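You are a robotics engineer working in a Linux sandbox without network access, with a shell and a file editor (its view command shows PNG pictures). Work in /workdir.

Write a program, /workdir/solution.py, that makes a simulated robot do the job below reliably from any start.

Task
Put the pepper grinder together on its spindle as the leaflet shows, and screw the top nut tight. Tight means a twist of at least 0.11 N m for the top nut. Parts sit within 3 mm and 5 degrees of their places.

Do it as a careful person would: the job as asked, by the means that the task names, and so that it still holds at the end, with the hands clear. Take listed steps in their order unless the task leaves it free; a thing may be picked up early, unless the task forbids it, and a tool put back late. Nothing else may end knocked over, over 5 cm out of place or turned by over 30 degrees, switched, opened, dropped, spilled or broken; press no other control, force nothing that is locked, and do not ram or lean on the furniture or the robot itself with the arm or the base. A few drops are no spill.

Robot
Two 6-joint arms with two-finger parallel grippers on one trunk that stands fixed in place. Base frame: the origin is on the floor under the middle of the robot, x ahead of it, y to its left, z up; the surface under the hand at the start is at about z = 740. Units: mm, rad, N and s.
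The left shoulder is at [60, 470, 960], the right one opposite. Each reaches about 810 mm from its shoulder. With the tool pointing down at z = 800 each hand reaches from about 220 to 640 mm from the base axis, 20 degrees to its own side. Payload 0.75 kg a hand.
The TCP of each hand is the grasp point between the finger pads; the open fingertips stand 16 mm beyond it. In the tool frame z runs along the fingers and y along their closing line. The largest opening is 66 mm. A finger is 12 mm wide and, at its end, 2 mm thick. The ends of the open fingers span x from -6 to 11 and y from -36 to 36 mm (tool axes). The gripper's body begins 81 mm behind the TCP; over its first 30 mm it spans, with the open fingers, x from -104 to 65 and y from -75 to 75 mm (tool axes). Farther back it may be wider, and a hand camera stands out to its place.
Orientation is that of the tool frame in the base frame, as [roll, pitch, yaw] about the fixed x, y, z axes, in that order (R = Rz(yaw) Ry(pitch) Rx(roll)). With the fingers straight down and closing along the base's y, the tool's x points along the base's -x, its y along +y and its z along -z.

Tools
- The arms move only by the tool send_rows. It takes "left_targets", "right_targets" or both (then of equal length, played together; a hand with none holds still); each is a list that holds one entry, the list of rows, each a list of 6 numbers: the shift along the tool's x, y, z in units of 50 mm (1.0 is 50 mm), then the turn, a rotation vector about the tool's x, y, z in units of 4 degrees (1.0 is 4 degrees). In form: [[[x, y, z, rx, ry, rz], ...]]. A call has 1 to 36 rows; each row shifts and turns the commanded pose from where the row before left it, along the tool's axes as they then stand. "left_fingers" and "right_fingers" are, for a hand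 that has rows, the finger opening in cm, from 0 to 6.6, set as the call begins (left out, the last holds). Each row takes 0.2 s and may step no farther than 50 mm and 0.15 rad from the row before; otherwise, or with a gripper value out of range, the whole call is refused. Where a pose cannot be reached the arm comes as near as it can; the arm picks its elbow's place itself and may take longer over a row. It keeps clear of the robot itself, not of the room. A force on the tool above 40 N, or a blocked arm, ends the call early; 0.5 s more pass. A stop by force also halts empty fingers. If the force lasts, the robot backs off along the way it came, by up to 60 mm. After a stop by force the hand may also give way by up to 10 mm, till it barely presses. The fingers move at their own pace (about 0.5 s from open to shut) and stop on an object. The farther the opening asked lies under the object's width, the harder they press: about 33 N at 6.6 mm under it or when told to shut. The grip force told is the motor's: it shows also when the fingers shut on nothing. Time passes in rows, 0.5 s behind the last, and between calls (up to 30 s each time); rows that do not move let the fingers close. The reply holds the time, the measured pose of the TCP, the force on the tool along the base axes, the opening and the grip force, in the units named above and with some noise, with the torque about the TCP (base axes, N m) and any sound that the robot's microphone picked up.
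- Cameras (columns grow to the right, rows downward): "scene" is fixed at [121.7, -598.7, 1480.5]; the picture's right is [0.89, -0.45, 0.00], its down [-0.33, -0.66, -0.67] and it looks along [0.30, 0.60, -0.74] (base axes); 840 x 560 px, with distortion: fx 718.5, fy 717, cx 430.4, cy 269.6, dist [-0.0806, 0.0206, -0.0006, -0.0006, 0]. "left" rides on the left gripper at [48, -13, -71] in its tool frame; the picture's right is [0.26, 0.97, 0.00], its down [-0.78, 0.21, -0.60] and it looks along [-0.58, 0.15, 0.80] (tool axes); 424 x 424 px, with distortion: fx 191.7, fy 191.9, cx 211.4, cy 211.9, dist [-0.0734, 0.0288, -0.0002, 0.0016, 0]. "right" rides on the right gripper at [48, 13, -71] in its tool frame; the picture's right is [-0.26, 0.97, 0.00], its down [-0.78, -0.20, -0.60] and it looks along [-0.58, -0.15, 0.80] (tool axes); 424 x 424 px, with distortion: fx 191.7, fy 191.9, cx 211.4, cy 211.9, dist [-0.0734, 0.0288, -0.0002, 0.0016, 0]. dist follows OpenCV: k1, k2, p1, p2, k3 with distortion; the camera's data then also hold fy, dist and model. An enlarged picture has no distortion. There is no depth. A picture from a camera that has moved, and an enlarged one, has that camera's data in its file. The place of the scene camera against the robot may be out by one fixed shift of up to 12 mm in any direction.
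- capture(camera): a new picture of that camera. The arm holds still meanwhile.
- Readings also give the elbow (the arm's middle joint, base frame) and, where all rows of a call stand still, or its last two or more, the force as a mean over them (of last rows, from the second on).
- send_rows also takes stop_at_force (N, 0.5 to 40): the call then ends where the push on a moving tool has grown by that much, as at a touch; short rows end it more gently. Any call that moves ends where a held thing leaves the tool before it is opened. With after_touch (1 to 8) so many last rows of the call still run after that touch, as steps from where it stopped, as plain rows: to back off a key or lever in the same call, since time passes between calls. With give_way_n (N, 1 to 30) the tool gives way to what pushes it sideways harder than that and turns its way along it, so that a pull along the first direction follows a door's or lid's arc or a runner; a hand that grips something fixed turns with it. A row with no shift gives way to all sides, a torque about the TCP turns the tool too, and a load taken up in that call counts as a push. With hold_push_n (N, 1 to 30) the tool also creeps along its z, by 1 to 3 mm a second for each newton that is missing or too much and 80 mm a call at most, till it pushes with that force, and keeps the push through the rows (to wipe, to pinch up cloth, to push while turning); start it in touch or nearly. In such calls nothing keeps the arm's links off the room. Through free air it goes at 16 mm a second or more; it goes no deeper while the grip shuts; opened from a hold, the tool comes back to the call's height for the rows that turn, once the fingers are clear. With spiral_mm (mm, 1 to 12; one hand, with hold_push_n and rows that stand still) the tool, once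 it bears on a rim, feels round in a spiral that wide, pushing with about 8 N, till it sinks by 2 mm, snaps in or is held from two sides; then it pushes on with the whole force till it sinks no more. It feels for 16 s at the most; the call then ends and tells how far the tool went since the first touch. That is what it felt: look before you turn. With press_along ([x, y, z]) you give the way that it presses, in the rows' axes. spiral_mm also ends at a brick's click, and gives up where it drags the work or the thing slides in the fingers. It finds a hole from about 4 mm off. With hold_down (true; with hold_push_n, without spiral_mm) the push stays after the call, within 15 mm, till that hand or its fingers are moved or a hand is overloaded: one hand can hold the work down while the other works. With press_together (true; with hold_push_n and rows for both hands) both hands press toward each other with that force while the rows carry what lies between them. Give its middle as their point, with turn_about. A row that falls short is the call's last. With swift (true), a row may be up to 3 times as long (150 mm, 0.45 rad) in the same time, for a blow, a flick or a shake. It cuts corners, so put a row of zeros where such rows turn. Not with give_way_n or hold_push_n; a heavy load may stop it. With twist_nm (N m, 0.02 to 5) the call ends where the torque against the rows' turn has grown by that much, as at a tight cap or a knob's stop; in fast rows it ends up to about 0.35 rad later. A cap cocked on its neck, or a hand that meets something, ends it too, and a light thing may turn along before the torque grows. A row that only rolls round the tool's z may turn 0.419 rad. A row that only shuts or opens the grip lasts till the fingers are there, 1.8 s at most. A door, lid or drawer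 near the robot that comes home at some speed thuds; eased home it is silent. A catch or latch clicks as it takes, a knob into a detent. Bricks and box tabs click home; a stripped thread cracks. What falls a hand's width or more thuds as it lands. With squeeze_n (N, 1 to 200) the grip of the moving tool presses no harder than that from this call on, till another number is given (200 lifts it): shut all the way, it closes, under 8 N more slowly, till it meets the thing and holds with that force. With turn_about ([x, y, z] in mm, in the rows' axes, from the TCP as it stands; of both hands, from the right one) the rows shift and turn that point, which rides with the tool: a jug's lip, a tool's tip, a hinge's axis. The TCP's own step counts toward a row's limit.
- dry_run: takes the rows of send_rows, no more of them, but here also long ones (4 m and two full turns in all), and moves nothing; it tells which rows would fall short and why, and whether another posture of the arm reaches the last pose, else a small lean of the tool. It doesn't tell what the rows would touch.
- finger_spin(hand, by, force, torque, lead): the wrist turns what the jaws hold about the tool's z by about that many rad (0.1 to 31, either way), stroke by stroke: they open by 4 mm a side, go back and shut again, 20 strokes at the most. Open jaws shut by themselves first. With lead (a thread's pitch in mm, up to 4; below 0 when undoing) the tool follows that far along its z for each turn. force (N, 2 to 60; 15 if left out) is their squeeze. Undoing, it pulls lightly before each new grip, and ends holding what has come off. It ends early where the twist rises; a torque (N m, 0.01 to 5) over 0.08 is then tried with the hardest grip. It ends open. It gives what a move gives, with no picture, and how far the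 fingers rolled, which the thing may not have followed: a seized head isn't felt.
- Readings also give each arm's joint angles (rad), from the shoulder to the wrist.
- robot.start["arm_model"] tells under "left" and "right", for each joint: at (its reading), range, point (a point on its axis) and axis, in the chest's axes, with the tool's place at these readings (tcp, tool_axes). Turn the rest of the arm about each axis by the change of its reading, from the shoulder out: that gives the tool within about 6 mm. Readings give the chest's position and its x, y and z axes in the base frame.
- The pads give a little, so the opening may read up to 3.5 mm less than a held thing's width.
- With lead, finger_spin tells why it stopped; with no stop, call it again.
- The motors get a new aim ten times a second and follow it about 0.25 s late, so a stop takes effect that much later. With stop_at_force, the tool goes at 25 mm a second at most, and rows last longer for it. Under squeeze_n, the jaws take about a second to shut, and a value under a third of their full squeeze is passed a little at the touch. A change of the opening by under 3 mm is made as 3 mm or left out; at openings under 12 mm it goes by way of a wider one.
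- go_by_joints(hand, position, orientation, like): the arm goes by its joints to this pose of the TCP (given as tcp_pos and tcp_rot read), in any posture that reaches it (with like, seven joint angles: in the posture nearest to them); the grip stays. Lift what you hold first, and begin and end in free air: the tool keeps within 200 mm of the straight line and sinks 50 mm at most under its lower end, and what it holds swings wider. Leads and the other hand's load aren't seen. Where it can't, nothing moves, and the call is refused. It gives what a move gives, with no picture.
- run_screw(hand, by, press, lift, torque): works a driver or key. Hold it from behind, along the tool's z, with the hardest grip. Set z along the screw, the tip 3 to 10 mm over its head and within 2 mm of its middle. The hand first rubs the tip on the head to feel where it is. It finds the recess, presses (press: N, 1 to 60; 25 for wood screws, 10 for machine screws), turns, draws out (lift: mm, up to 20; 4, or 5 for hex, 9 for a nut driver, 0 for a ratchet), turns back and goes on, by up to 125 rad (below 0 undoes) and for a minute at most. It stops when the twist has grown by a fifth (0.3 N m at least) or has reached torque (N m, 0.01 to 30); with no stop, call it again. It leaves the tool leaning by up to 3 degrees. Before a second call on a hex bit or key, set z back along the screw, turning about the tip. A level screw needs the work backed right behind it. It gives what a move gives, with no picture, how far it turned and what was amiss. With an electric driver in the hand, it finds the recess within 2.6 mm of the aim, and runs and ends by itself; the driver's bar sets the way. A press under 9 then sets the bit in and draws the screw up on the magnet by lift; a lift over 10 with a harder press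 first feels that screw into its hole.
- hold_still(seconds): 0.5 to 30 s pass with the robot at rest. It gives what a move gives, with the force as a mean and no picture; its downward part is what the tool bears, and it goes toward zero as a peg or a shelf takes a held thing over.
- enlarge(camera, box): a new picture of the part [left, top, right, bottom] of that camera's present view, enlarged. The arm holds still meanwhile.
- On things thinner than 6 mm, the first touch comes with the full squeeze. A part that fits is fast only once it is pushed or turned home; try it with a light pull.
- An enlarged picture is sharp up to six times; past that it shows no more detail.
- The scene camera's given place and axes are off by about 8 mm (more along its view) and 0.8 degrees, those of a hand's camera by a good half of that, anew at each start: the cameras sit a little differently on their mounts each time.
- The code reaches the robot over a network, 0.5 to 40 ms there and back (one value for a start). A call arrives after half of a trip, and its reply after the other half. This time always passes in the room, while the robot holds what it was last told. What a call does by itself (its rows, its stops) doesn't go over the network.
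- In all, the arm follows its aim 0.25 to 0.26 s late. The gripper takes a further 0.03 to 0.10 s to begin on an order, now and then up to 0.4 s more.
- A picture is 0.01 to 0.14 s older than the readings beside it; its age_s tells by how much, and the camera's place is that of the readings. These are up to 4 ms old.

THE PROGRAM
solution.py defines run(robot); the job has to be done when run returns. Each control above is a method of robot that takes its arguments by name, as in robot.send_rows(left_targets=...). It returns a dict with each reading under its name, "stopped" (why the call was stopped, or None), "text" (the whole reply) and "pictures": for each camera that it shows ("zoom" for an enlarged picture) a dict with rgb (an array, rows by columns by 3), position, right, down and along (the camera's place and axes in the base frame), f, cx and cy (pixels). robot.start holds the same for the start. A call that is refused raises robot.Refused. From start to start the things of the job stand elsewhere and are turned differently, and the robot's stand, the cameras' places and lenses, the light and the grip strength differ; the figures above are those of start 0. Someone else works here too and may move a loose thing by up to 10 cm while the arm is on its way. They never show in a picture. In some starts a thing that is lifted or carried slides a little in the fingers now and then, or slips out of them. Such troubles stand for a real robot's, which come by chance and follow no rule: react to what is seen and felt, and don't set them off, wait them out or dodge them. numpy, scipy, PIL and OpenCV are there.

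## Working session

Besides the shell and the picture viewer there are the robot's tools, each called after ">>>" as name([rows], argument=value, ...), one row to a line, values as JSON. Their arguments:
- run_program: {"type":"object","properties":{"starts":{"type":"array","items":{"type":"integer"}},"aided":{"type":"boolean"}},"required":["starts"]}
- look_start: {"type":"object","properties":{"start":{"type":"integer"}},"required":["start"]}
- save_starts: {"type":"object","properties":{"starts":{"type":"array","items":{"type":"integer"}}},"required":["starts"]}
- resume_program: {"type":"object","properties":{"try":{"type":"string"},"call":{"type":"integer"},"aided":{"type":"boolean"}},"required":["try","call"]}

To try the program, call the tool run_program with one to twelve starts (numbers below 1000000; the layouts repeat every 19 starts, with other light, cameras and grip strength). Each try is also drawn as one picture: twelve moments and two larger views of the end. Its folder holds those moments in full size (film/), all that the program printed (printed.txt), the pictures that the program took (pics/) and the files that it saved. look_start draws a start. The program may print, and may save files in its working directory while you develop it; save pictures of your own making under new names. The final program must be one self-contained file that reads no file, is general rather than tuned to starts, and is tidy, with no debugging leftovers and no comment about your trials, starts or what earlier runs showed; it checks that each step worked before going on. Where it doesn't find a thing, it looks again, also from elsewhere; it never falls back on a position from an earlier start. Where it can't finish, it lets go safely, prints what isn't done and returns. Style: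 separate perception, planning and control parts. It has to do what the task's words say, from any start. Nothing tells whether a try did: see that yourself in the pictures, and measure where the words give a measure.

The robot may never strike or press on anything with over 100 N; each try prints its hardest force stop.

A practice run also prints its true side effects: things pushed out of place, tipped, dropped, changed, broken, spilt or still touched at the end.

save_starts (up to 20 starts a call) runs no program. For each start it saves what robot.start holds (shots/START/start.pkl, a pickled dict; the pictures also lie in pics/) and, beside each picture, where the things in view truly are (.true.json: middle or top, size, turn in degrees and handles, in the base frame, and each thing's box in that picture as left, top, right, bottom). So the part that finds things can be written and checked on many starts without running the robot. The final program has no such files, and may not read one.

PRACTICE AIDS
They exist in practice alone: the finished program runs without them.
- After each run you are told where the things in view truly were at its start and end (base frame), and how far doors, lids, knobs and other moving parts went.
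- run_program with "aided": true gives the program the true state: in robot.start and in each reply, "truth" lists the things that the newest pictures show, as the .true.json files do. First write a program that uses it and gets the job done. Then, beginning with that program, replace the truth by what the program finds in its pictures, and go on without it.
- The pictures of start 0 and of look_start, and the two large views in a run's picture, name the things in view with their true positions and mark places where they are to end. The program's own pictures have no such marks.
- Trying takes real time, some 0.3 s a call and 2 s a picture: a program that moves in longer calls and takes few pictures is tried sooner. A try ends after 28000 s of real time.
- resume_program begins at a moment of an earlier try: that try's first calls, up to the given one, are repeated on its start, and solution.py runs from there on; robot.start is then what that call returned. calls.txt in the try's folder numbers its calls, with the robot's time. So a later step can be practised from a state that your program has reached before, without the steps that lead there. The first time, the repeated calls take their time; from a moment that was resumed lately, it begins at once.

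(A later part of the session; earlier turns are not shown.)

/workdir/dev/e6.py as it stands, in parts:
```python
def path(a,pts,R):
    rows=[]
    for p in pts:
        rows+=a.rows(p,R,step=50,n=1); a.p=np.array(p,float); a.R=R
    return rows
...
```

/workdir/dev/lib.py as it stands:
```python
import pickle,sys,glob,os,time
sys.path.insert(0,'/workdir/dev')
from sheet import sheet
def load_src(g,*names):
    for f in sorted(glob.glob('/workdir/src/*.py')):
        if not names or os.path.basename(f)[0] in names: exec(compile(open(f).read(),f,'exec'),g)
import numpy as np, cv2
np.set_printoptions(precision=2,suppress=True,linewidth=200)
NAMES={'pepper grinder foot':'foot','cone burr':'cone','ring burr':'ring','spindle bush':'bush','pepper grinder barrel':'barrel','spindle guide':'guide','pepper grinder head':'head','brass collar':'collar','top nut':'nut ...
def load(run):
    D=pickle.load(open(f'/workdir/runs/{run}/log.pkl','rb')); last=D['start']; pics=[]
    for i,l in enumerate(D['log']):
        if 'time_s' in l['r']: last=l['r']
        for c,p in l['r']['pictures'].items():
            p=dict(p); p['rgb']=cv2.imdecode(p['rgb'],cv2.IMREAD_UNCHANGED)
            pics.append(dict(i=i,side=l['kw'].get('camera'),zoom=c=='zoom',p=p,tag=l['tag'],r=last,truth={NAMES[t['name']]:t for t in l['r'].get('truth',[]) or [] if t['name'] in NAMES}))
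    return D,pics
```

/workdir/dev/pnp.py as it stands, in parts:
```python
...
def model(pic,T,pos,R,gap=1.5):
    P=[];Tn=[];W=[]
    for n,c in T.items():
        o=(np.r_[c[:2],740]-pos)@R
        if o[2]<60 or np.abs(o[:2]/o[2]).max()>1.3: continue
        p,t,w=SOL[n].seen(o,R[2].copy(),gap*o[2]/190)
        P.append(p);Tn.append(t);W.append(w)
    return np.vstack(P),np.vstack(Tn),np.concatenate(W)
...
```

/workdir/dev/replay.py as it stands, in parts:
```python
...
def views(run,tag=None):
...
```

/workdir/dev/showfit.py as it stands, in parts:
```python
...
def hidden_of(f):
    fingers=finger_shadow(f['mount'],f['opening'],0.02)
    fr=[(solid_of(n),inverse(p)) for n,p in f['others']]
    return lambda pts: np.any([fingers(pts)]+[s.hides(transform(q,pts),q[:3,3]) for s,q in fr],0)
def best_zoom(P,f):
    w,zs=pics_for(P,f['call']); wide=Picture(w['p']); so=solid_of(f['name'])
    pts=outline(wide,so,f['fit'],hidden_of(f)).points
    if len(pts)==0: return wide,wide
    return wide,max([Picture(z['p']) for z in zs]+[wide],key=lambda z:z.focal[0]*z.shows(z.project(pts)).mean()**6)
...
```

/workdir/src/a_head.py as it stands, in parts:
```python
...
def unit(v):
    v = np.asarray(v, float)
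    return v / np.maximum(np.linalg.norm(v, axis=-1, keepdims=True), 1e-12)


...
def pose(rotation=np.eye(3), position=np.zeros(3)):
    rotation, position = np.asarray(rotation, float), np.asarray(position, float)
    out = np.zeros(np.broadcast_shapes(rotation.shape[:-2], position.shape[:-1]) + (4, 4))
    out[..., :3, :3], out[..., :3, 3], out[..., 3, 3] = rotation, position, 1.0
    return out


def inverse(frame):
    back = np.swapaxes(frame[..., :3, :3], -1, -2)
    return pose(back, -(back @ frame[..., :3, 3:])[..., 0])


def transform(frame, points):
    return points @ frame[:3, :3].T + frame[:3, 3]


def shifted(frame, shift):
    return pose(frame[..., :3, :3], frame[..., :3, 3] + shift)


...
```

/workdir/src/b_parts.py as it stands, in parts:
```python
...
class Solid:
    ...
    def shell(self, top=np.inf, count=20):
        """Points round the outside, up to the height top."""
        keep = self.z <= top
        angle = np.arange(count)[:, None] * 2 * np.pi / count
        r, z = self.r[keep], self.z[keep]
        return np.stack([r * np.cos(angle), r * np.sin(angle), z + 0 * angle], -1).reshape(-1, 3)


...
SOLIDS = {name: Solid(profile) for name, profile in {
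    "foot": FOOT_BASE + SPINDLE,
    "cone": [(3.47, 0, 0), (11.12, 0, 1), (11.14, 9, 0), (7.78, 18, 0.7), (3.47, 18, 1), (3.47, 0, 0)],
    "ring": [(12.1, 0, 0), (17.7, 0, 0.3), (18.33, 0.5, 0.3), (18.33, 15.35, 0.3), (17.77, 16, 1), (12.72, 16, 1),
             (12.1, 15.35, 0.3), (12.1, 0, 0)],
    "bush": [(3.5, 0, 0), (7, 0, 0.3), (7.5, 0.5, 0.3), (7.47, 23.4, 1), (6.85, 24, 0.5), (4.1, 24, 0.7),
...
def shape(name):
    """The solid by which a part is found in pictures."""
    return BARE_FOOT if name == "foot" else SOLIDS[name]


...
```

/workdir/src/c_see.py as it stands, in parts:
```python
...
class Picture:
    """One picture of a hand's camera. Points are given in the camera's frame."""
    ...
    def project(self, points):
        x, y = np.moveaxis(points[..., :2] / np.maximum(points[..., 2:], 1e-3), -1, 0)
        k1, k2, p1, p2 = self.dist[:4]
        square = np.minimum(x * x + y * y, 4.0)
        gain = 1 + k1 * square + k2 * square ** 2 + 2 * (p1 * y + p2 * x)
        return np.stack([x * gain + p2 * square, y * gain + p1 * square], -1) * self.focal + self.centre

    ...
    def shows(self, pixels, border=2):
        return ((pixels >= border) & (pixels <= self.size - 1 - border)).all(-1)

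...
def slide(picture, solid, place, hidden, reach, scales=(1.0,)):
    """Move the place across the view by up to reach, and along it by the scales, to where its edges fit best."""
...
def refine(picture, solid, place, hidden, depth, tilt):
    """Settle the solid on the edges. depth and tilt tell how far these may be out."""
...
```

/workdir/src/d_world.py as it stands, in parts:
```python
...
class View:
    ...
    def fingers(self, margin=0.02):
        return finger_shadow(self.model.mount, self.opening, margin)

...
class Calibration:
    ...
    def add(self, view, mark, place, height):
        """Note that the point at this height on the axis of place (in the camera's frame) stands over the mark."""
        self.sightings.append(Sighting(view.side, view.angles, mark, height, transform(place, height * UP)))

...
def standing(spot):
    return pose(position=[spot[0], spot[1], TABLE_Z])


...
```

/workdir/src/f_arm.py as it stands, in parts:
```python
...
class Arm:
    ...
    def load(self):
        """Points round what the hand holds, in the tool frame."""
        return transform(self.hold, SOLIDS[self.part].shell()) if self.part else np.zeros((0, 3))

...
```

View /workdir/view/nut.png

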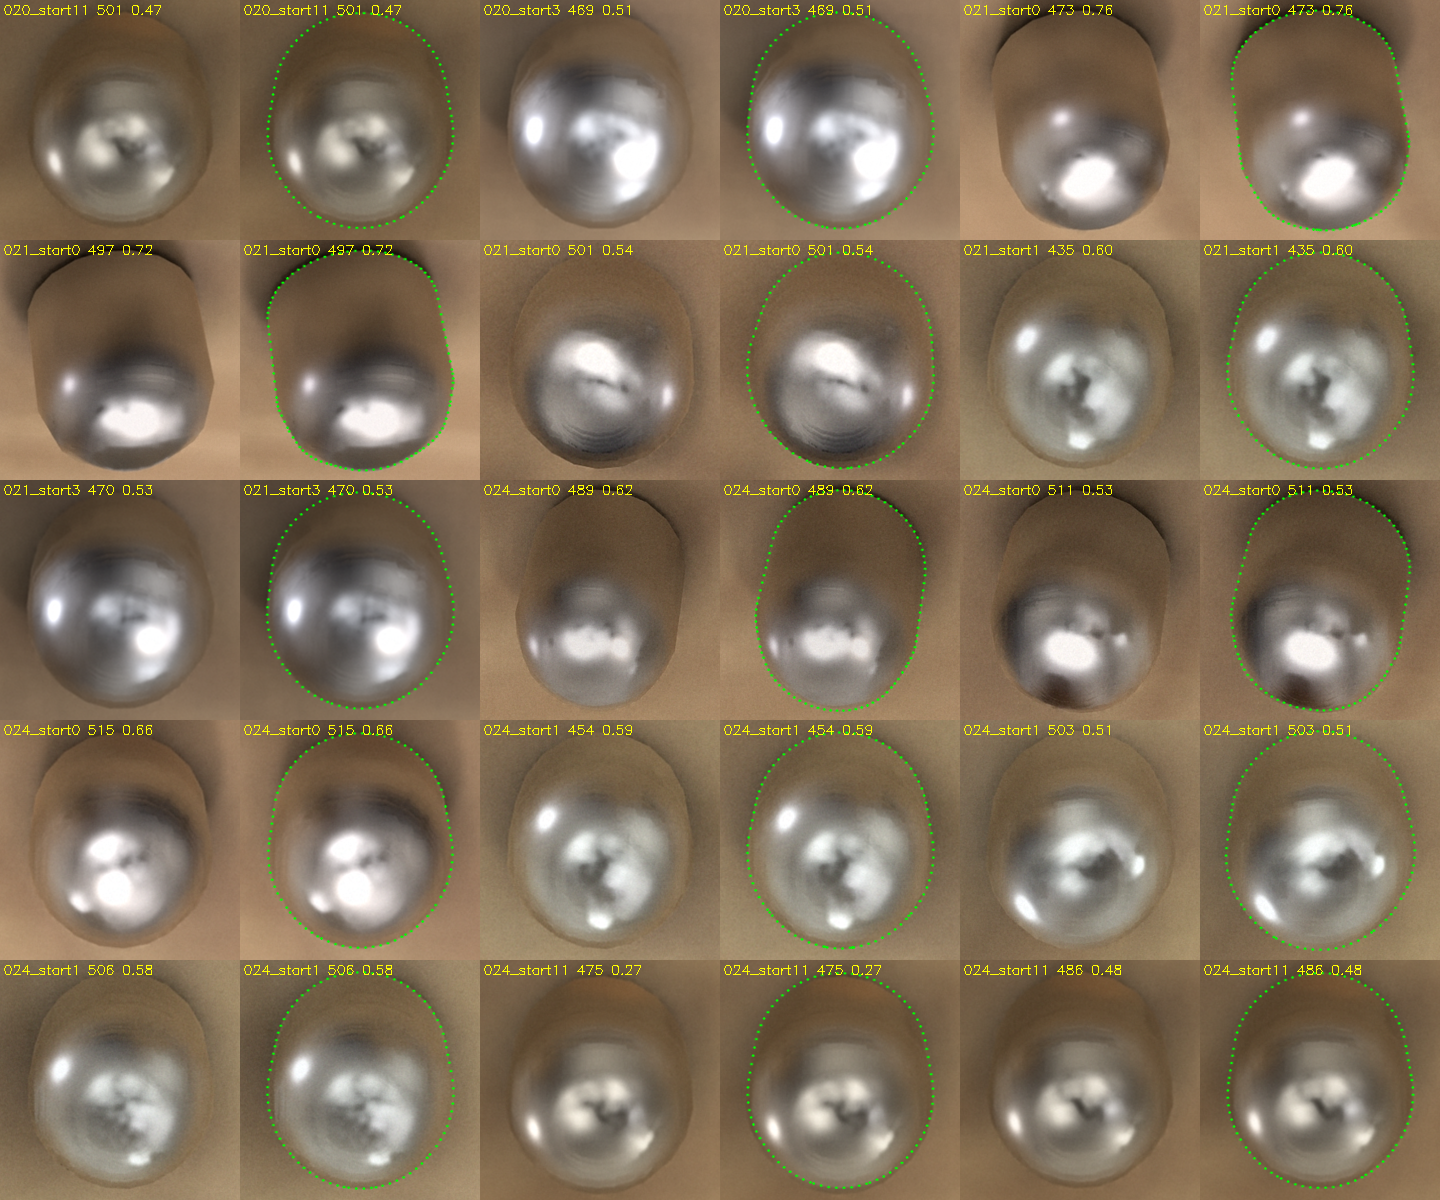

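```bash
cd /workdir && ls runs/*/snap_* | cut -d/ -f2 | uniq | tr '\n' ' '; cat > dev/mk_set.py <<'E'
"""dataset of zooms with a part in them: /tmp/set.pkl"""
import sys; sys.path.insert(0,'/workdir/dev')
from showfit import *
out=[]
runs=sorted({f.split('/')[-2] for f in glob.glob('/workdir/runs/*/snap_*.pkl') if os.path.exists(os.path.dirname(f)+'/log.pkl')})
seen=set()
for run in runs:
    try:
        D,M,V,T=views(run)
        S=pickle.load(open(sorted(glob.glob(f'/workdir/runs/{run}/snap_*.pkl'))[0],'rb'))
    except Exception as e: print(run,e); continue
    for s,m in M.items(): m.errors,m.seen_tcp=S['models'][s]
    st=run.split('start')[1]; n0=len(out)
    if st not in seen and any(v.rec['tag']=='survey' for v in V):
        seen.add(st)
        for v in V:
            if v.rec['tag']!='survey': continue
            for name in T:
                if name not in('nut','cone','bush','ring','collar','guide','head'): continue
                so=shape(name); pl=inverse(v.camera)@standing(T[name]); pts=transform(pl,so.shell())
                zs=[z for z in v.zs if z.shows(z.project(pts),10).all()]
                if pts[:,2].min()<=0 or not zs or v.fingers(0.03)(pts).any(): continue
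                z=max(zs,key=lambda z:z.focal[0]); z=copy.copy(z); z.rgb=z.rgb.astype(np.uint8)
                out.append(dict(run=run,i=v.rec['i'],kind='survey',name=name,z=vars(z),place=pl,f=dict(mount=v.model.mount,opening=66,others=[])))
    D,P=load(run)
    for f in D.get('fits',[]):
        if f['name']=='nut' and 'mount' in f:
            w,z=best_zoom(P,f); z.rgb=z.rgb.astype(np.uint8)
            out.append(dict(run=run,i=f['call'],kind=f['tag'],name='nut',z=vars(z),place=f['fit'],f=f))
    print(run,len(out)-n0,flush=True)
pickle.dump(out,open('/tmp/set.pkl','wb'))
import collections; print(collections.Counter((o['kind'],o['name']) for o in out))
E
python3 dev/mk_set.py
```

```text
013_start0 013_start11 013_start3 013_start5 016_start11 017_start11 018_start11 019_start0 019_start1 019_start2 019_start3 019_start4 020_start0 020_start1 020_start11 020_start3 020_start4 021_start0 021_start1 021_start11 021_start3 024_start0 024_start1 024_start11 024_start4 025_start14 025_start7 025_start9 027_start0 027_start14 027_start2 027_start3 027_start5 027_start9 013_start0 78
013_start11 74
013_start3 64
013_start5 55
016_start11 2
017_start11 0
018_start11 0
020_start0 0
020_start1 57
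020_start11 11
020_start3 22
020_start4 64
021_start0 6
021_start1 15
021_start11 0
021_start3 15
024_start0 12
024_start1 31
024_start11 18
024_start4 14
025_start14 45
025_start7 73
025_start9 79
027_start0 0
027_start14 0
027_start2 74
027_start3 0
027_start5 0
027_start9 0
Counter({('survey', 'collar'): 107, ('survey', 'nut'): 94, ('survey', 'cone'): 93, ('survey', 'bush'): 92, ('survey', 'ring'): 89, ('survey', 'guide'): 89, ('survey', 'head'): 78, ('measure_hold', 'nut'): 73, ('screw', 'nut'): 40, ('sight_nut', 'nut'): 36, ('look_at', 'nut'): 18})
```

```bash
cd /workdir && cat > dev/t_nut.py <<'E'
import sys; sys.path.insert(0,'/workdir/dev')
from showfit import *
import showfit, replay
G=replay.__dict__
S=pickle.load(open('/tmp/set.pkl','rb'))
def pic(o):
    z=Picture.__new__(Picture); vars(z).update(o['z']); z.rgb=z.rgb.astype(np.float32); z.fields={}; return z
so=SOLIDS['nut']
def variant(z,floor,hp):
    G['EDGE_FLOOR']=floor
    if hp:
        scale=z.focal[0]/DIST[0]
        low=cv2.GaussianBlur(z.rgb,(0,0),max(hp*scale,2.0))
        z.rgb=(z.rgb+25)/(low+25)*150-25
    return z
DIST=[0]
def loc(z,pl,hid,depth,tilt,reach):
    if reach>3: pl=slide(z,so,pl,hid,reach)
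    scales=1+np.linspace(-1,1,5)*depth/np.linalg.norm(pl[:3,3])
    return refine(z,so,slide(z,so,pl,hid,2.5,scales),hid,depth,tilt)
rng=np.random.default_rng(0)
for floor,hp in eval(sys.argv[1]):
    R={}
    for k,o in enumerate(S):
        if o['kind']=='survey' and o['name'] not in('nut',) and k%4: continue
        if o['name'] in('head','guide'): continue
        DIST[0]=np.linalg.norm(o['place'][:3,3]); z=variant(pic(o),floor,hp); hid=hidden_of(o['f']); sv=o['kind']=='survey'
        pl=o['place']
        if sv: pl=slide(z,so,pl,hid,6)
        fits=[loc(z,shifted(pl,rng.uniform(-1.5,1.5,3)),hid,5 if sv else 2,0.01,2) for _ in range(3 if o['name']=='nut' else 1)]
        m=np.array([unit(transform(f.place,so.middle))*DIST[0] for f in fits])
        R.setdefault((o['kind'],o['name']),[]).append((min(f.score for f in fits),np.ptp(m,axis=0).max(),o['run'],o['i']))
        if o['kind']=='look_at' or (sv and o['name']=='nut' and k%3==0):
            off=pl@pose(position=[0,17,0]) if 0 else None
    print('floor',floor,'hp',hp)
    for key,v in R.items():
        a=np.array([x[:2] for x in v]); print('  ',key,len(a),'score',np.percentile(a[:,0],[0,5,25,50,75,95,100]),'spread',np.percentile(a[:,1],[50,90,100]))
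E
time python3 dev/t_nut.py "[(0.04,0),(0.02,0),(0.02,0.7),(0.012,0.7),(0.012,0.4)]"
```

```text
floor 0.04 hp 0
   ('survey', 'cone') 25 score [0.3  0.34 0.44 0.52 0.54 0.59 0.6 ] spread [0. 0. 0.]
   ('survey', 'nut') 94 score [0.1  0.21 0.39 0.53 0.65 0.81 0.88] spread [0.02 1.41 2.67]
   ('survey', 'ring') 21 score [0.18 0.19 0.25 0.33 0.38 0.46 0.5 ] spread [0. 0. 0.]
   ('survey', 'collar') 30 score [0.14 0.17 0.32 0.38 0.44 0.51 0.52] spread [0. 0. 0.]
   ('survey', 'bush') 22 score [0.19 0.21 0.26 0.28 0.32 0.35 0.37] spread [0. 0. 0.]
   ('look_at', 'nut') 18 score [0.25 0.29 0.47 0.52 0.59 0.72 0.77] spread [0.   0.08 0.56]
   ('measure_hold', 'nut') 73 score [0.17 0.34 0.53 0.71 0.8  0.82 0.83] spread [0.   0.19 0.55]
   ('screw', 'nut') 40 score [0.   0.   0.66 0.71 0.73 0.76 0.77] spread [0.   1.62 5.28]
   ('sight_nut', 'nut') 36 score [0.46 0.65 0.67 0.72 0.73 0.77 0.79] spread [0.   0.   0.57]
floor 0.02 hp 0
   ('survey', 'cone') 25 score [0.34 0.37 0.48 0.54 0.56 0.6  0.63] spread [0. 0. 0.]
   ('survey', 'nut') 94 score [0.2  0.27 0.41 0.58 0.71 0.84 0.91] spread [0.03 1.27 3.89]
   ('survey', 'ring') 21 score [0.26 0.28 0.31 0.37 0.44 0.52 0.54] spread [0. 0. 0.]
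   ('survey', 'collar') 30 score [0.19 0.26 0.34 0.43 0.45 0.51 0.53] spread [0. 0. 0.]
   ('survey', 'bush') 22 score [0.28 0.28 0.31 0.37 0.4  0.43 0.47] spread [0. 0. 0.]
   ('look_at', 'nut') 18 score [0.29 0.32 0.45 0.63 0.68 0.75 0.81] spread [0.01 0.3  0.57]
   ('measure_hold', 'nut') 73 score [0.26 0.47 0.6  0.75 0.84 0.85 0.86] spread [0.   0.07 0.79]
   ('screw', 'nut') 40 score [0.   0.   0.72 0.74 0.76 0.79 0.8 ] spread [0.   1.64 2.99]
   ('sight_nut', 'nut') 36 score [0.47 0.68 0.71 0.74 0.76 0.8  0.81] spread [0.   0.01 0.57]
floor 0.02 hp 0.7
   ('survey', 'cone') 25 score [0.36 0.45 0.53 0.59 0.63 0.7  0.71] spread [0. 0. 0.]
   ('survey', 'nut') 94 score [0.13 0.19 0.59 0.67 0.74 0.85 0.9 ] spread [0.01 1.28 3.52]
   ('survey', 'ring') 21 score [0.29 0.31 0.35 0.47 0.52 0.54 0.56] spread [0. 0. 0.]
   ('survey', 'collar') 30 score [0.19 0.2  0.39 0.42 0.49 0.55 0.74] spread [0. 0. 0.]
   ('survey', 'bush') 22 score [0.22 0.25 0.29 0.35 0.38 0.43 0.47] spread [0. 0. 0.]
   ('look_at', 'nut') 18 score [0.55 0.57 0.6  0.63 0.68 0.74 0.8 ] spread [0.   0.02 0.18]
   ('measure_hold', 'nut') 73 score [0.26 0.45 0.61 0.73 0.83 0.85 0.86] spread [0.   0.15 2.49]
   ('screw', 'nut') 40 score [0.   0.   0.67 0.72 0.75 0.77 0.78] spread [0.   0.97 3.77]
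   ('sight_nut', 'nut') 36 score [0.67 0.68 0.7  0.74 0.76 0.79 0.79] spread [0.   0.01 0.01]
floor 0.012 hp 0.7
   ('survey', 'cone') 25 score [0.4  0.43 0.53 0.61 0.65 0.69 0.7 ] spread [0. 0. 0.]
   ('survey', 'nut') 94 score [0.21 0.27 0.58 0.73 0.78 0.88 0.92] spread [0.01 1.34 4.77]
   ('survey', 'ring') 21 score [0.3  0.31 0.43 0.5  0.55 0.57 0.59] spread [0. 0. 0.]
   ('survey', 'collar') 30 score [0.22 0.35 0.42 0.46 0.5  0.6  0.63] spread [0. 0. 0.]
   ('survey', 'bush') 22 score [0.3  0.31 0.34 0.41 0.46 0.48 0.5 ] spread [0. 0. 0.]
   ('look_at', 'nut') 18 score [0.58 0.62 0.65 0.68 0.71 0.76 0.81] spread [0.   0.01 0.1 ]
   ('measure_hold', 'nut') 73 score [0.37 0.46 0.62 0.75 0.84 0.86 0.87] spread [0.   0.15 1.31]
   ('screw', 'nut') 40 score [0.   0.   0.68 0.74 0.76 0.78 0.8 ] spread [0.   1.25 2.  ]
   ('sight_nut', 'nut') 36 score [0.68 0.69 0.71 0.75 0.77 0.8  0.81] spread [0.   0.01 0.21]
floor 0.012 hp 0.4
   ('survey', 'cone') 25 score [0.42 0.49 0.55 0.61 0.66 0.7  0.71] spread [0. 0. 0.]
   ('survey', 'nut') 94 score [0.21 0.28 0.56 0.72 0.77 0.86 0.92] spread [0.01 1.3  3.82]
   ('survey', 'ring') 21 score [0.33 0.35 0.43 0.47 0.53 0.56 0.57] spread [0. 0. 0.]
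   ('survey', 'collar') 30 score [0.24 0.39 0.42 0.46 0.51 0.57 0.62] spread [0. 0. 0.]
   ('survey', 'bush') 22 score [0.31 0.31 0.35 0.43 0.46 0.5  0.51] spread [0. 0. 0.]
   ('look_at', 'nut') 18 score [0.59 0.6  0.62 0.68 0.7  0.75 0.8 ] spread [0.   0.01 0.13]
   ('measure_hold', 'nut') 73 score [0.33 0.5  0.62 0.76 0.84 0.86 0.87] spread [0.   0.2  3.42]
   ('screw', 'nut') 40 score [0.   0.   0.63 0.72 0.76 0.78 0.79] spread [0.   2.02 4.84]
   ('sight_nut', 'nut') 36 score [0.69 0.69 0.72 0.75 0.76 0.79 0.81] spread [0.   0.01 0.01]
real	1m55.248s
user	3m44.176s
sys	0m4.283s
```

```bash
cd /workdir && cat > dev/t_conf.py <<'E'
import sys; sys.path.insert(0,'/workdir/dev')
from showfit import *
import replay
G=replay.__dict__
S=pickle.load(open('/tmp/set.pkl','rb'))
def pic(o):
    z=Picture.__new__(Picture); vars(z).update(o['z']); z.rgb=z.rgb.astype(np.float32); z.fields={}; return z
def variant(z,floor,hp,d):
    G['EDGE_FLOOR']=floor
    if hp:
        low=cv2.GaussianBlur(z.rgb,(0,0),max(hp*z.focal[0]/d,2.0))
        z.rgb=(z.rgb+25)/(low+25)*150-25
    return z
def loc(z,so,pl,hid):
    scales=1+np.linspace(-1,1,5)*0.04
    pl=slide(z,so,pl,hid,6,scales)
    return refine(z,so,slide(z,so,pl,hid,2.5,1+np.linspace(-1,1,5)*0.02),hid,10,0.03).score
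R=[]
for k,o in enumerate(S):
    if o['kind']!='survey' or o['name'] not in('nut','cone'): continue
    d=np.linalg.norm(o['place'][:3,3]); hid=hidden_of(o['f'])
    r=[loc(variant(pic(o),0.04,0,d),SOLIDS[n],o['place'],hid) for n in('cone','bush','nut')]+[loc(variant(pic(o),0.015,0.7,d),SOLIDS[n],o['place'],hid) for n in('cone','bush','nut')]
    R.append((o['name'],r,o['run'],o['i'],d))
for n in('nut','cone'):
    a=np.array([r[1] for r in R if r[0]==n]); print(n,'columns: cone bush nut | high-passed'); print(np.percentile(a,[0,5,25,50,75,95,100],axis=0))
    print('cone-nut',np.percentile(a[:,0]-a[:,2],[0,5,25,50,75,95,100]),'\ncone-nutHP',np.percentile(a[:,0]-a[:,5],[0,5,25,50,75,95,100]),'\nconeHP-nutHP',np.percentile(a[:,3]-a[:,5],[0,5,25,50,75,95,100]))
E
time python3 dev/t_conf.py
```

```text
nut columns: cone bush nut | high-passed
[[0.14 0.12 0.14 0.19 0.2  0.22]
 [0.22 0.18 0.24 0.3  0.27 0.3 ]
 [0.27 0.22 0.44 0.4  0.32 0.59]
 [0.31 0.25 0.53 0.44 0.35 0.71]
 [0.35 0.29 0.64 0.48 0.4  0.77]
 [0.42 0.32 0.81 0.54 0.44 0.87]
 [0.52 0.37 0.89 0.62 0.47 0.92]]
cone-nut [-0.58 -0.47 -0.31 -0.22 -0.1   0.01  0.05] 
cone-nutHP [-0.62 -0.54 -0.45 -0.37 -0.28 -0.06 -0.01] 
coneHP-nutHP [-0.55 -0.41 -0.33 -0.26 -0.15  0.    0.14]
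cone columns: cone bush nut | high-passed
[[0.19 0.18 0.24 0.3  0.3  0.26]
 [0.26 0.26 0.31 0.38 0.4  0.45]
 [0.79 0.39 0.49 0.77 0.49 0.6 ]
 [0.88 0.45 0.56 0.86 0.55 0.64]
 [0.91 0.5  0.62 0.9  0.61 0.71]
 [0.93 0.57 0.77 0.92 0.66 0.81]
 [0.94 0.58 0.84 0.93 0.68 0.86]]
cone-nut [-0.41 -0.05  0.13  0.27  0.32  0.42  0.45] 
cone-nutHP [-0.42 -0.26  0.09  0.19  0.24  0.32  0.38] 
coneHP-nutHP [-0.29 -0.05  0.09  0.18  0.24  0.31  0.36]
real	0m57.319s
user	1m51.840s
sys	0m1.617s
```

```bash
cd /workdir && cat > /tmp/a.py <<'E'
import sys; sys.path.insert(0,'/workdir/dev')
from showfit import *
import replay
G=replay.__dict__
so=SOLIDS['nut']
def hp(z,d):
    z=copy.copy(z); z.fields={}
    low=cv2.GaussianBlur(z.rgb,(0,0),max(0.7*z.focal[0]/d,2.0))
    z.rgb=np.clip((z.rgb+25)/(low+25),0.5,2)**2.5*150-25
    return z
def loc(z,pl,hid,depth=2,tilt=0.004):
    scales=1+np.linspace(-1,1,5)*depth/np.linalg.norm(pl[:3,3])
    return refine(z,so,slide(z,so,pl,hid,2.5,scales),hid,depth,tilt)
for r in sorted(glob.glob('/workdir/runs/02*/log.pkl')):
    r=r.split('/')[-2]; D,P=load(r)
    for f in D.get('fits',[]):
        if f['tag']=='look_at' and f['score']<0.3 and 'mount' in f:
            w,z=best_zoom(P,f); d=np.linalg.norm(f['fit'][:3,3])
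            print(r,f['call'],f['name'],'%.2f'%f['score'],'nut plain %.2f hp %.2f'%(loc(z,f['fit'],hidden_of(f)).score,loc(hp(z,d),f['fit'],hidden_of(f)).score))
S=pickle.load(open('/tmp/set.pkl','rb'))
def pic(o):
    z=Picture.__new__(Picture); vars(z).update(o['z']); z.rgb=z.rgb.astype(np.float32); z.fields={}; return z
for o in S:
    if o['kind'] in('measure_hold','look_at'):
        z=pic(o); d=np.linalg.norm(o['place'][:3,3]); hid=hidden_of(o['f']); t=0.02 if o['kind']!='look_at' else 0.004
        a=loc(z,o['place'],hid,2,t); b=loc(hp(z,d),o['place'],hid,2,t)
        print(o['run'],o['i'],o['kind'],'%.2f %.2f'%(a.score,b.score),o['f']['mount'][:3,:3]@(b.place-a.place)[:3,3], 'bottom', transform(o['f']['mount'],a.place[:3,3]), transform(o['f']['mount'],b.place[:3,3]))
E
python3 /tmp/a.py
```

```text
021_start11 249 bush 0.11 nut plain 0.05 hp 0.18
021_start11 252 bush 0.03 nut plain 0.03 hp 0.13
021_start11 255 bush 0.04 nut plain 0.05 hp 0.15
021_start11 258 bush 0.04 nut plain 0.05 hp 0.19
021_start11 261 bush 0.03 nut plain 0.04 hp 0.14
021_start11 264 bush 0.03 nut plain 0.03 hp 0.11
024_start0 438 collar 0.16 nut plain 0.16 hp 0.38
024_start11 475 nut 0.27 nut plain 0.27 hp 0.60
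024_start4 330 guide 0.12 nut plain 0.13 hp 0.33
025_start14 210 ring 0.00 nut plain 0.00 hp 0.00
025_start14 230 ring 0.00 nut plain 0.00 hp 0.00
025_start14 251 ring 0.00 nut plain 0.00 hp 0.00
025_start14 273 ring 0.00 nut plain 0.00 hp 0.00
025_start7 379 head 0.09 nut plain 0.10 hp 0.27
013_start11 398 look_at 0.49 0.62 [-0.03  0.03  0.09] bottom [ 3.83  0.36 73.03] [ 3.8   0.39 73.12]
013_start11 404 measure_hold 0.54 0.71 [-0.01 -0.01 -0.  ] bottom [ 1.48 -0.27 20.96] [ 1.47 -0.28 20.96]
013_start11 407 measure_hold 0.80 0.83 [ 0.02 -0.01 -0.03] bottom [ 1.39 -0.25 21.14] [ 1.41 -0.26 21.11]
013_start11 412 measure_hold 0.82 0.85 [ 0.02 -0.01 -0.03] bottom [ 1.39 -0.24 21.18] [ 1.41 -0.25 21.14]
016_start11 3 measure_hold 0.80 0.84 [ 0.02 -0.01 -0.03] bottom [ 1.39 -0.24 21.2 ] [ 1.4  -0.25 21.17]
016_start11 8 measure_hold 0.82 0.85 [ 0.02 -0.01 -0.04] bottom [ 1.39 -0.23 21.21] [ 1.41 -0.25 21.17]
020_start11 501 look_at 0.47 0.62 [-0.    0.03  0.01] bottom [-0.69 -0.45 70.55] [-0.69 -0.43 70.56]
020_start11 508 measure_hold 0.49 0.67 [ 0.   -0.03 -0.02] bottom [-0.8  -0.3  19.31] [-0.8  -0.33 19.29]
020_start11 511 measure_hold 0.81 0.85 [ 0.01 -0.01 -0.02] bottom [-0.92 -0.27 19.53] [-0.91 -0.29 19.51]
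020_start11 516 measure_hold 0.82 0.87 [ 0.02 -0.01 -0.04] bottom [-0.93 -0.27 19.54] [-0.9  -0.28 19.5 ]
020_start11 528 measure_hold 0.82 0.86 [-0.   -0.01 -0.01] bottom [-0.87 -0.28 19.46] [-0.87 -0.29 19.45]
020_start3 469 look_at 0.50 0.62 [-0.    0.   -0.01] bottom [ 3.39  0.39 69.85] [ 3.39  0.39 69.84]
020_start3 475 measure_hold 0.62 0.65 [-0.3  -0.08  0.74] bottom [-0.9   0.4  20.12] [-1.2   0.33 20.86]
020_start3 478 measure_hold 0.72 0.75 [ 0.01 -0.    0.01] bottom [-0.94  0.39 20.22] [-0.93  0.39 20.23]
020_start3 483 measure_hold 0.71 0.77 [ 0.03  0.01 -0.04] bottom [-0.95  0.36 20.28] [-0.93  0.37 20.25]
020_start3 493 measure_hold 0.71 0.76 [-0.01 -0.01 -0.  ] bottom [-0.86  0.4  20.11] [-0.87  0.39 20.11]
020_start3 501 measure_hold 0.71 0.77 [ 0. -0.  0.] bottom [-0.68  0.38 19.95] [-0.68  0.37 19.96]
020_start3 506 measure_hold 0.71 0.78 [ 0.01  0.   -0.01] bottom [-0.68  0.36 20.04] [-0.67  0.37 20.02]
020_start3 513 measure_hold 0.73 0.77 [-0.  0.  0.] bottom [-0.61  0.39 19.91] [-0.62  0.39 19.91]
021_start0 473 look_at 0.77 0.80 [-0.01  0.   -0.03] bottom [32.33 -3.51 57.49] [32.33 -3.51 57.46]
021_start0 486 measure_hold 0.54 0.68 [ 0.43  0.34 -0.68] bottom [ 5.73  0.53 18.7 ] [ 6.16  0.87 18.02]
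021_start0 489 measure_hold 0.61 0.69 [ 0.58 -0.14 -0.77] bottom [ 5.57  0.48 18.88] [ 6.15  0.34 18.1 ]
021_start0 497 look_at 0.72 0.74 [-0.02 -0.01  0.03] bottom [18.25  2.6  44.92] [18.23  2.59 44.95]
021_start0 501 look_at 0.55 0.66 [-0.01  0.   -0.01] bottom [ 0.71 -1.26 67.64] [ 0.71 -1.25 67.63]
021_start0 508 measure_hold 0.63 0.68 [ 0.   -0.02 -0.04] bottom [-0.51  0.23 20.78] [-0.51  0.22 20.74]
021_start1 435 look_at 0.61 0.71 [ 0.   -0.   -0.01] bottom [ 3.32 -1.97 72.56] [ 3.32 -1.97 72.55]
021_start1 445 measure_hold 0.65 0.79 [ 0. -0. -0.] bottom [ 0.84  0.28 19.63] [ 0.84  0.28 19.63]
021_start1 448 measure_hold 0.81 0.85 [ 0.01  0.01 -0.03] bottom [ 0.81  0.29 19.61] [ 0.82  0.3  19.58]
021_start1 453 measure_hold 0.81 0.85 [ 0.02  0.   -0.03] bottom [ 0.81  0.3  19.6 ] [ 0.83  0.3  19.56]
021_start1 461 measure_hold 0.81 0.84 [ 0.    0.01 -0.01] bottom [ 0.84  0.31 19.56] [ 0.84  0.31 19.55]
021_start3 470 look_at 0.53 0.65 [-0.01 -0.01  0.01] bottom [-0.62 -0.58 67.67] [-0.63 -0.59 67.68]
021_start3 482 measure_hold 0.59 0.59 [-0.23 -0.07  0.6 ] bottom [-1.    0.36 20.83] [-1.23  0.28 21.43]
021_start3 485 measure_hold 0.71 0.74 [ 0.01  0.01 -0.02] bottom [-1.03  0.32 20.98] [-1.03  0.33 20.96]
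021_start3 490 measure_hold 0.73 0.74 [ 0.02  0.   -0.03] bottom [-1.02  0.33 20.91] [-1.    0.34 20.88]
021_start3 502 measure_hold 0.73 0.77 [-0.    0.    0.02] bottom [-0.97  0.35 20.79] [-0.97  0.35 20.81]
024_start0 489 look_at 0.40 0.71 [-0.38  0.13  0.94] bottom [32.46  2.1  63.66] [32.08  2.23 64.6 ]
024_start0 500 measure_hold 0.57 0.63 [-0.01  0.01  0.02] bottom [ 3.87  0.42 19.72] [ 3.86  0.44 19.74]
024_start0 500 measure_hold 0.63 0.69 [-0.01 -0.02 -0.03] bottom [ 3.67  0.42 19.83] [ 3.66  0.39 19.8 ]
024_start0 500 measure_hold 0.63 0.68 [-0.   -0.05 -0.04] bottom [ 3.66  0.42 19.83] [ 3.65  0.37 19.79]
024_start0 500 measure_hold 0.64 0.71 [ 0.02  0.01 -0.03] bottom [ 3.71  0.44 19.86] [ 3.72  0.45 19.83]
024_start0 503 measure_hold 0.70 0.76 [0.   0.01 0.02] bottom [ 3.78  0.41 19.65] [ 3.79  0.42 19.66]
024_start0 511 look_at 0.53 0.69 [ 0.15 -0.04 -1.32] bottom [17.7   2.76 57.  ] [17.85  2.72 55.69]
024_start0 515 look_at 0.67 0.74 [ 0.    0.   -0.02] bottom [ 2.23  3.15 69.27] [ 2.24  3.15 69.24]
024_start0 525 measure_hold 0.52 0.56 [-0.05  0.    0.15] bottom [-0.21 -0.07 24.34] [-0.27 -0.07 24.49]
024_start0 525 measure_hold 0.53 0.57 [ 0.08 -0.01 -0.19] bottom [-0.08  0.01 23.17] [-0.    0.   22.98]
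024_start0 525 measure_hold 0.56 0.61 [ 0.01 -0.02  0.02] bottom [ 0.21  0.11 21.93] [ 0.22  0.1  21.95]
024_start0 525 measure_hold 0.59 0.65 [-0.06 -0.05  0.09] bottom [-0.15 -0.16 25.46] [-0.21 -0.21 25.55]
024_start1 454 look_at 0.59 0.70 [-0.01  0.    0.03] bottom [ 3.66 -0.89 74.1 ] [ 3.64 -0.89 74.13]
024_start1 465 measure_hold 0.57 0.72 [ 0.01  0.01 -0.03] bottom [ 1.72  0.2  20.85] [ 1.73  0.2  20.82]
024_start1 466 measure_hold 0.26 0.29 [ 2.1  -0.36 -3.24] bottom [ 2.75 -1.86 32.51] [ 4.85 -2.22 29.27]
024_start1 466 measure_hold 0.21 0.40 [ 0.1   0.29 -1.63] bottom [ 1.97 -2.02 36.78] [ 2.07 -1.73 35.14]
024_start1 466 measure_hold 0.21 0.34 [-0.58  0.06 -3.63] bottom [ 3.77 -1.73 32.53] [ 3.2  -1.67 28.9 ]
024_start1 469 measure_hold 0.81 0.85 [ 0.02  0.   -0.02] bottom [ 1.96  0.32 20.07] [ 1.98  0.32 20.06]
024_start1 474 measure_hold 0.80 0.84 [ 0.01  0.01 -0.02] bottom [ 1.97  0.34 20.04] [ 1.98  0.34 20.03]
024_start1 486 measure_hold 0.77 0.82 [ 0.    0.   -0.01] bottom [ 2.    0.32 20.01] [ 2.    0.32 20.  ]
024_start1 493 measure_hold 0.80 0.84 [ 0.01  0.   -0.03] bottom [ 2.1   0.32 19.87] [ 2.12  0.32 19.84]
024_start1 496 measure_hold 0.77 0.83 [-0.   -0.   -0.01] bottom [ 2.13  0.32 19.86] [ 2.13  0.32 19.85]
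024_start1 503 look_at 0.51 0.65 [-0.01 -0.    0.02] bottom [ 1.75  7.46 54.98] [ 1.74  7.46 55.  ]
024_start1 506 look_at 0.58 0.68 [-0. -0.  0.] bottom [ 5.    0.22 72.6 ] [ 5.    0.22 72.6 ]
024_start1 515 measure_hold 0.58 0.74 [-0.01  0.01  0.  ] bottom [ 0.26  0.29 19.65] [ 0.25  0.3  19.65]
024_start1 515 measure_hold 0.33 0.50 [-0.17  0.05  0.16] bottom [ 0.88  0.15 21.31] [ 0.71  0.2  21.47]
024_start1 515 measure_hold 0.34 0.52 [-0.1   0.08  0.08] bottom [ 0.91  0.15 21.3 ] [ 0.81  0.23 21.38]
024_start1 515 measure_hold 0.35 0.53 [-0.1   0.13  0.1 ] bottom [ 0.71  0.08 21.32] [ 0.61  0.22 21.42]
024_start1 518 measure_hold 0.80 0.84 [ 0.01  0.   -0.01] bottom [ 0.24  0.29 19.64] [ 0.25  0.3  19.63]
024_start1 523 measure_hold 0.80 0.83 [ 0.02  0.01 -0.03] bottom [ 0.22  0.29 19.66] [ 0.24  0.3  19.63]
024_start1 531 measure_hold 0.78 0.82 [ 0.   -0.   -0.01] bottom [ 0.26  0.31 19.57] [ 0.27  0.31 19.57]
024_start1 538 measure_hold 0.81 0.84 [ 0.01  0.01 -0.02] bottom [ 0.24  0.29 19.6 ] [ 0.25  0.3  19.58]
024_start1 543 measure_hold 0.81 0.84 [ 0.01  0.01 -0.01] bottom [ 0.23  0.3  19.59] [ 0.24  0.31 19.58]
024_start1 549 measure_hold 0.80 0.82 [ 0.01  0.   -0.03] bottom [ 0.27  0.31 19.5 ] [ 0.28  0.31 19.47]
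024_start11 475 look_at 0.27 0.60 [ 0.02 -0.15 -1.74] bottom [ 1.9  -2.27 73.62] [ 1.92 -2.42 71.88]
024_start11 486 look_at 0.48 0.62 [-0.02  0.01  0.06] bottom [-1.84  0.14 70.37] [-1.86  0.14 70.43]
024_start11 496 measure_hold 0.48 0.63 [ 0.03 -0.03 -0.05] bottom [-0.06 -0.11 22.11] [-0.03 -0.14 22.07]
024_start11 496 measure_hold 0.44 0.54 [-0.16  0.11  0.48] bottom [-4.28 -0.02 27.75] [-4.43  0.08 28.23]
024_start11 496 measure_hold 0.45 0.44 [ 0.57 -0.18 -1.45] bottom [-4.34  0.12 28.08] [-3.77 -0.06 26.63]
024_start11 496 measure_hold 0.50 0.56 [-0.03  0.02  0.11] bottom [-4.62 -0.29 27.85] [-4.65 -0.26 27.96]
024_start11 499 measure_hold 0.81 0.85 [ 0.02 -0.01 -0.03] bottom [ 0.19 -0.26 21.47] [ 0.21 -0.28 21.43]
024_start11 503 measure_hold 0.80 0.82 [ 0.01 -0.01 -0.02] bottom [ 0.19 -0.28 21.49] [ 0.2  -0.29 21.46]
024_start11 515 measure_hold 0.81 0.83 [ 0.   -0.01 -0.01] bottom [ 0.22 -0.26 21.42] [ 0.22 -0.27 21.4 ]
024_start4 458 look_at 0.46 0.62 [-0.81  0.3   1.94] bottom [ 3.86  5.19 71.85] [ 3.05  5.48 73.79]
024_start4 470 measure_hold 0.63 0.75 [ 0.01  0.   -0.01] bottom [-0.63 -0.41 24.06] [-0.62 -0.41 24.05]
024_start4 473 measure_hold 0.79 0.84 [ 0.02 -0.01 -0.03] bottom [-0.72 -0.38 24.25] [-0.7  -0.39 24.21]
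024_start4 478 measure_hold 0.78 0.82 [ 0.02 -0.01 -0.05] bottom [-0.69 -0.39 24.15] [-0.67 -0.4  24.1 ]
024_start4 491 measure_hold 0.73 0.81 [-0.01  0.01  0.02] bottom [-0.64 -0.39 24.06] [-0.65 -0.38 24.08]
025_start7 464 look_at 0.51 0.65 [-0.09  0.02  0.19] bottom [ 3.28 -1.61 70.64] [ 3.19 -1.59 70.84]
025_start7 471 measure_hold 0.48 0.57 [-0.03  0.01  0.08] bottom [ 0.27  0.09 21.39] [ 0.24  0.1  21.48]
025_start7 471 measure_hold 0.39 0.57 [ 0.51 -0.16 -1.25] bottom [-0.03  0.23 21.37] [ 0.48  0.07 20.12]
025_start7 471 measure_hold 0.46 0.58 [ 0.15 -0.05 -0.35] bottom [ 0.14  0.18 21.65] [ 0.28  0.13 21.3 ]
025_start7 471 measure_hold 0.44 0.60 [ 0.39 -0.14 -1.07] bottom [-0.31  0.32 23.78] [ 0.08  0.18 22.72]
025_start7 474 measure_hold 0.84 0.86 [ 0.01 -0.   -0.01] bottom [ 0.57 -0.1  21.16] [ 0.58 -0.1  21.15]
025_start7 479 measure_hold 0.82 0.87 [ 0. -0. -0.] bottom [ 0.58 -0.11 21.17] [ 0.58 -0.11 21.17]
025_start7 489 measure_hold 0.82 0.87 [-0.  0.  0.] bottom [ 0.57 -0.09 21.23] [ 0.56 -0.09 21.24]
```

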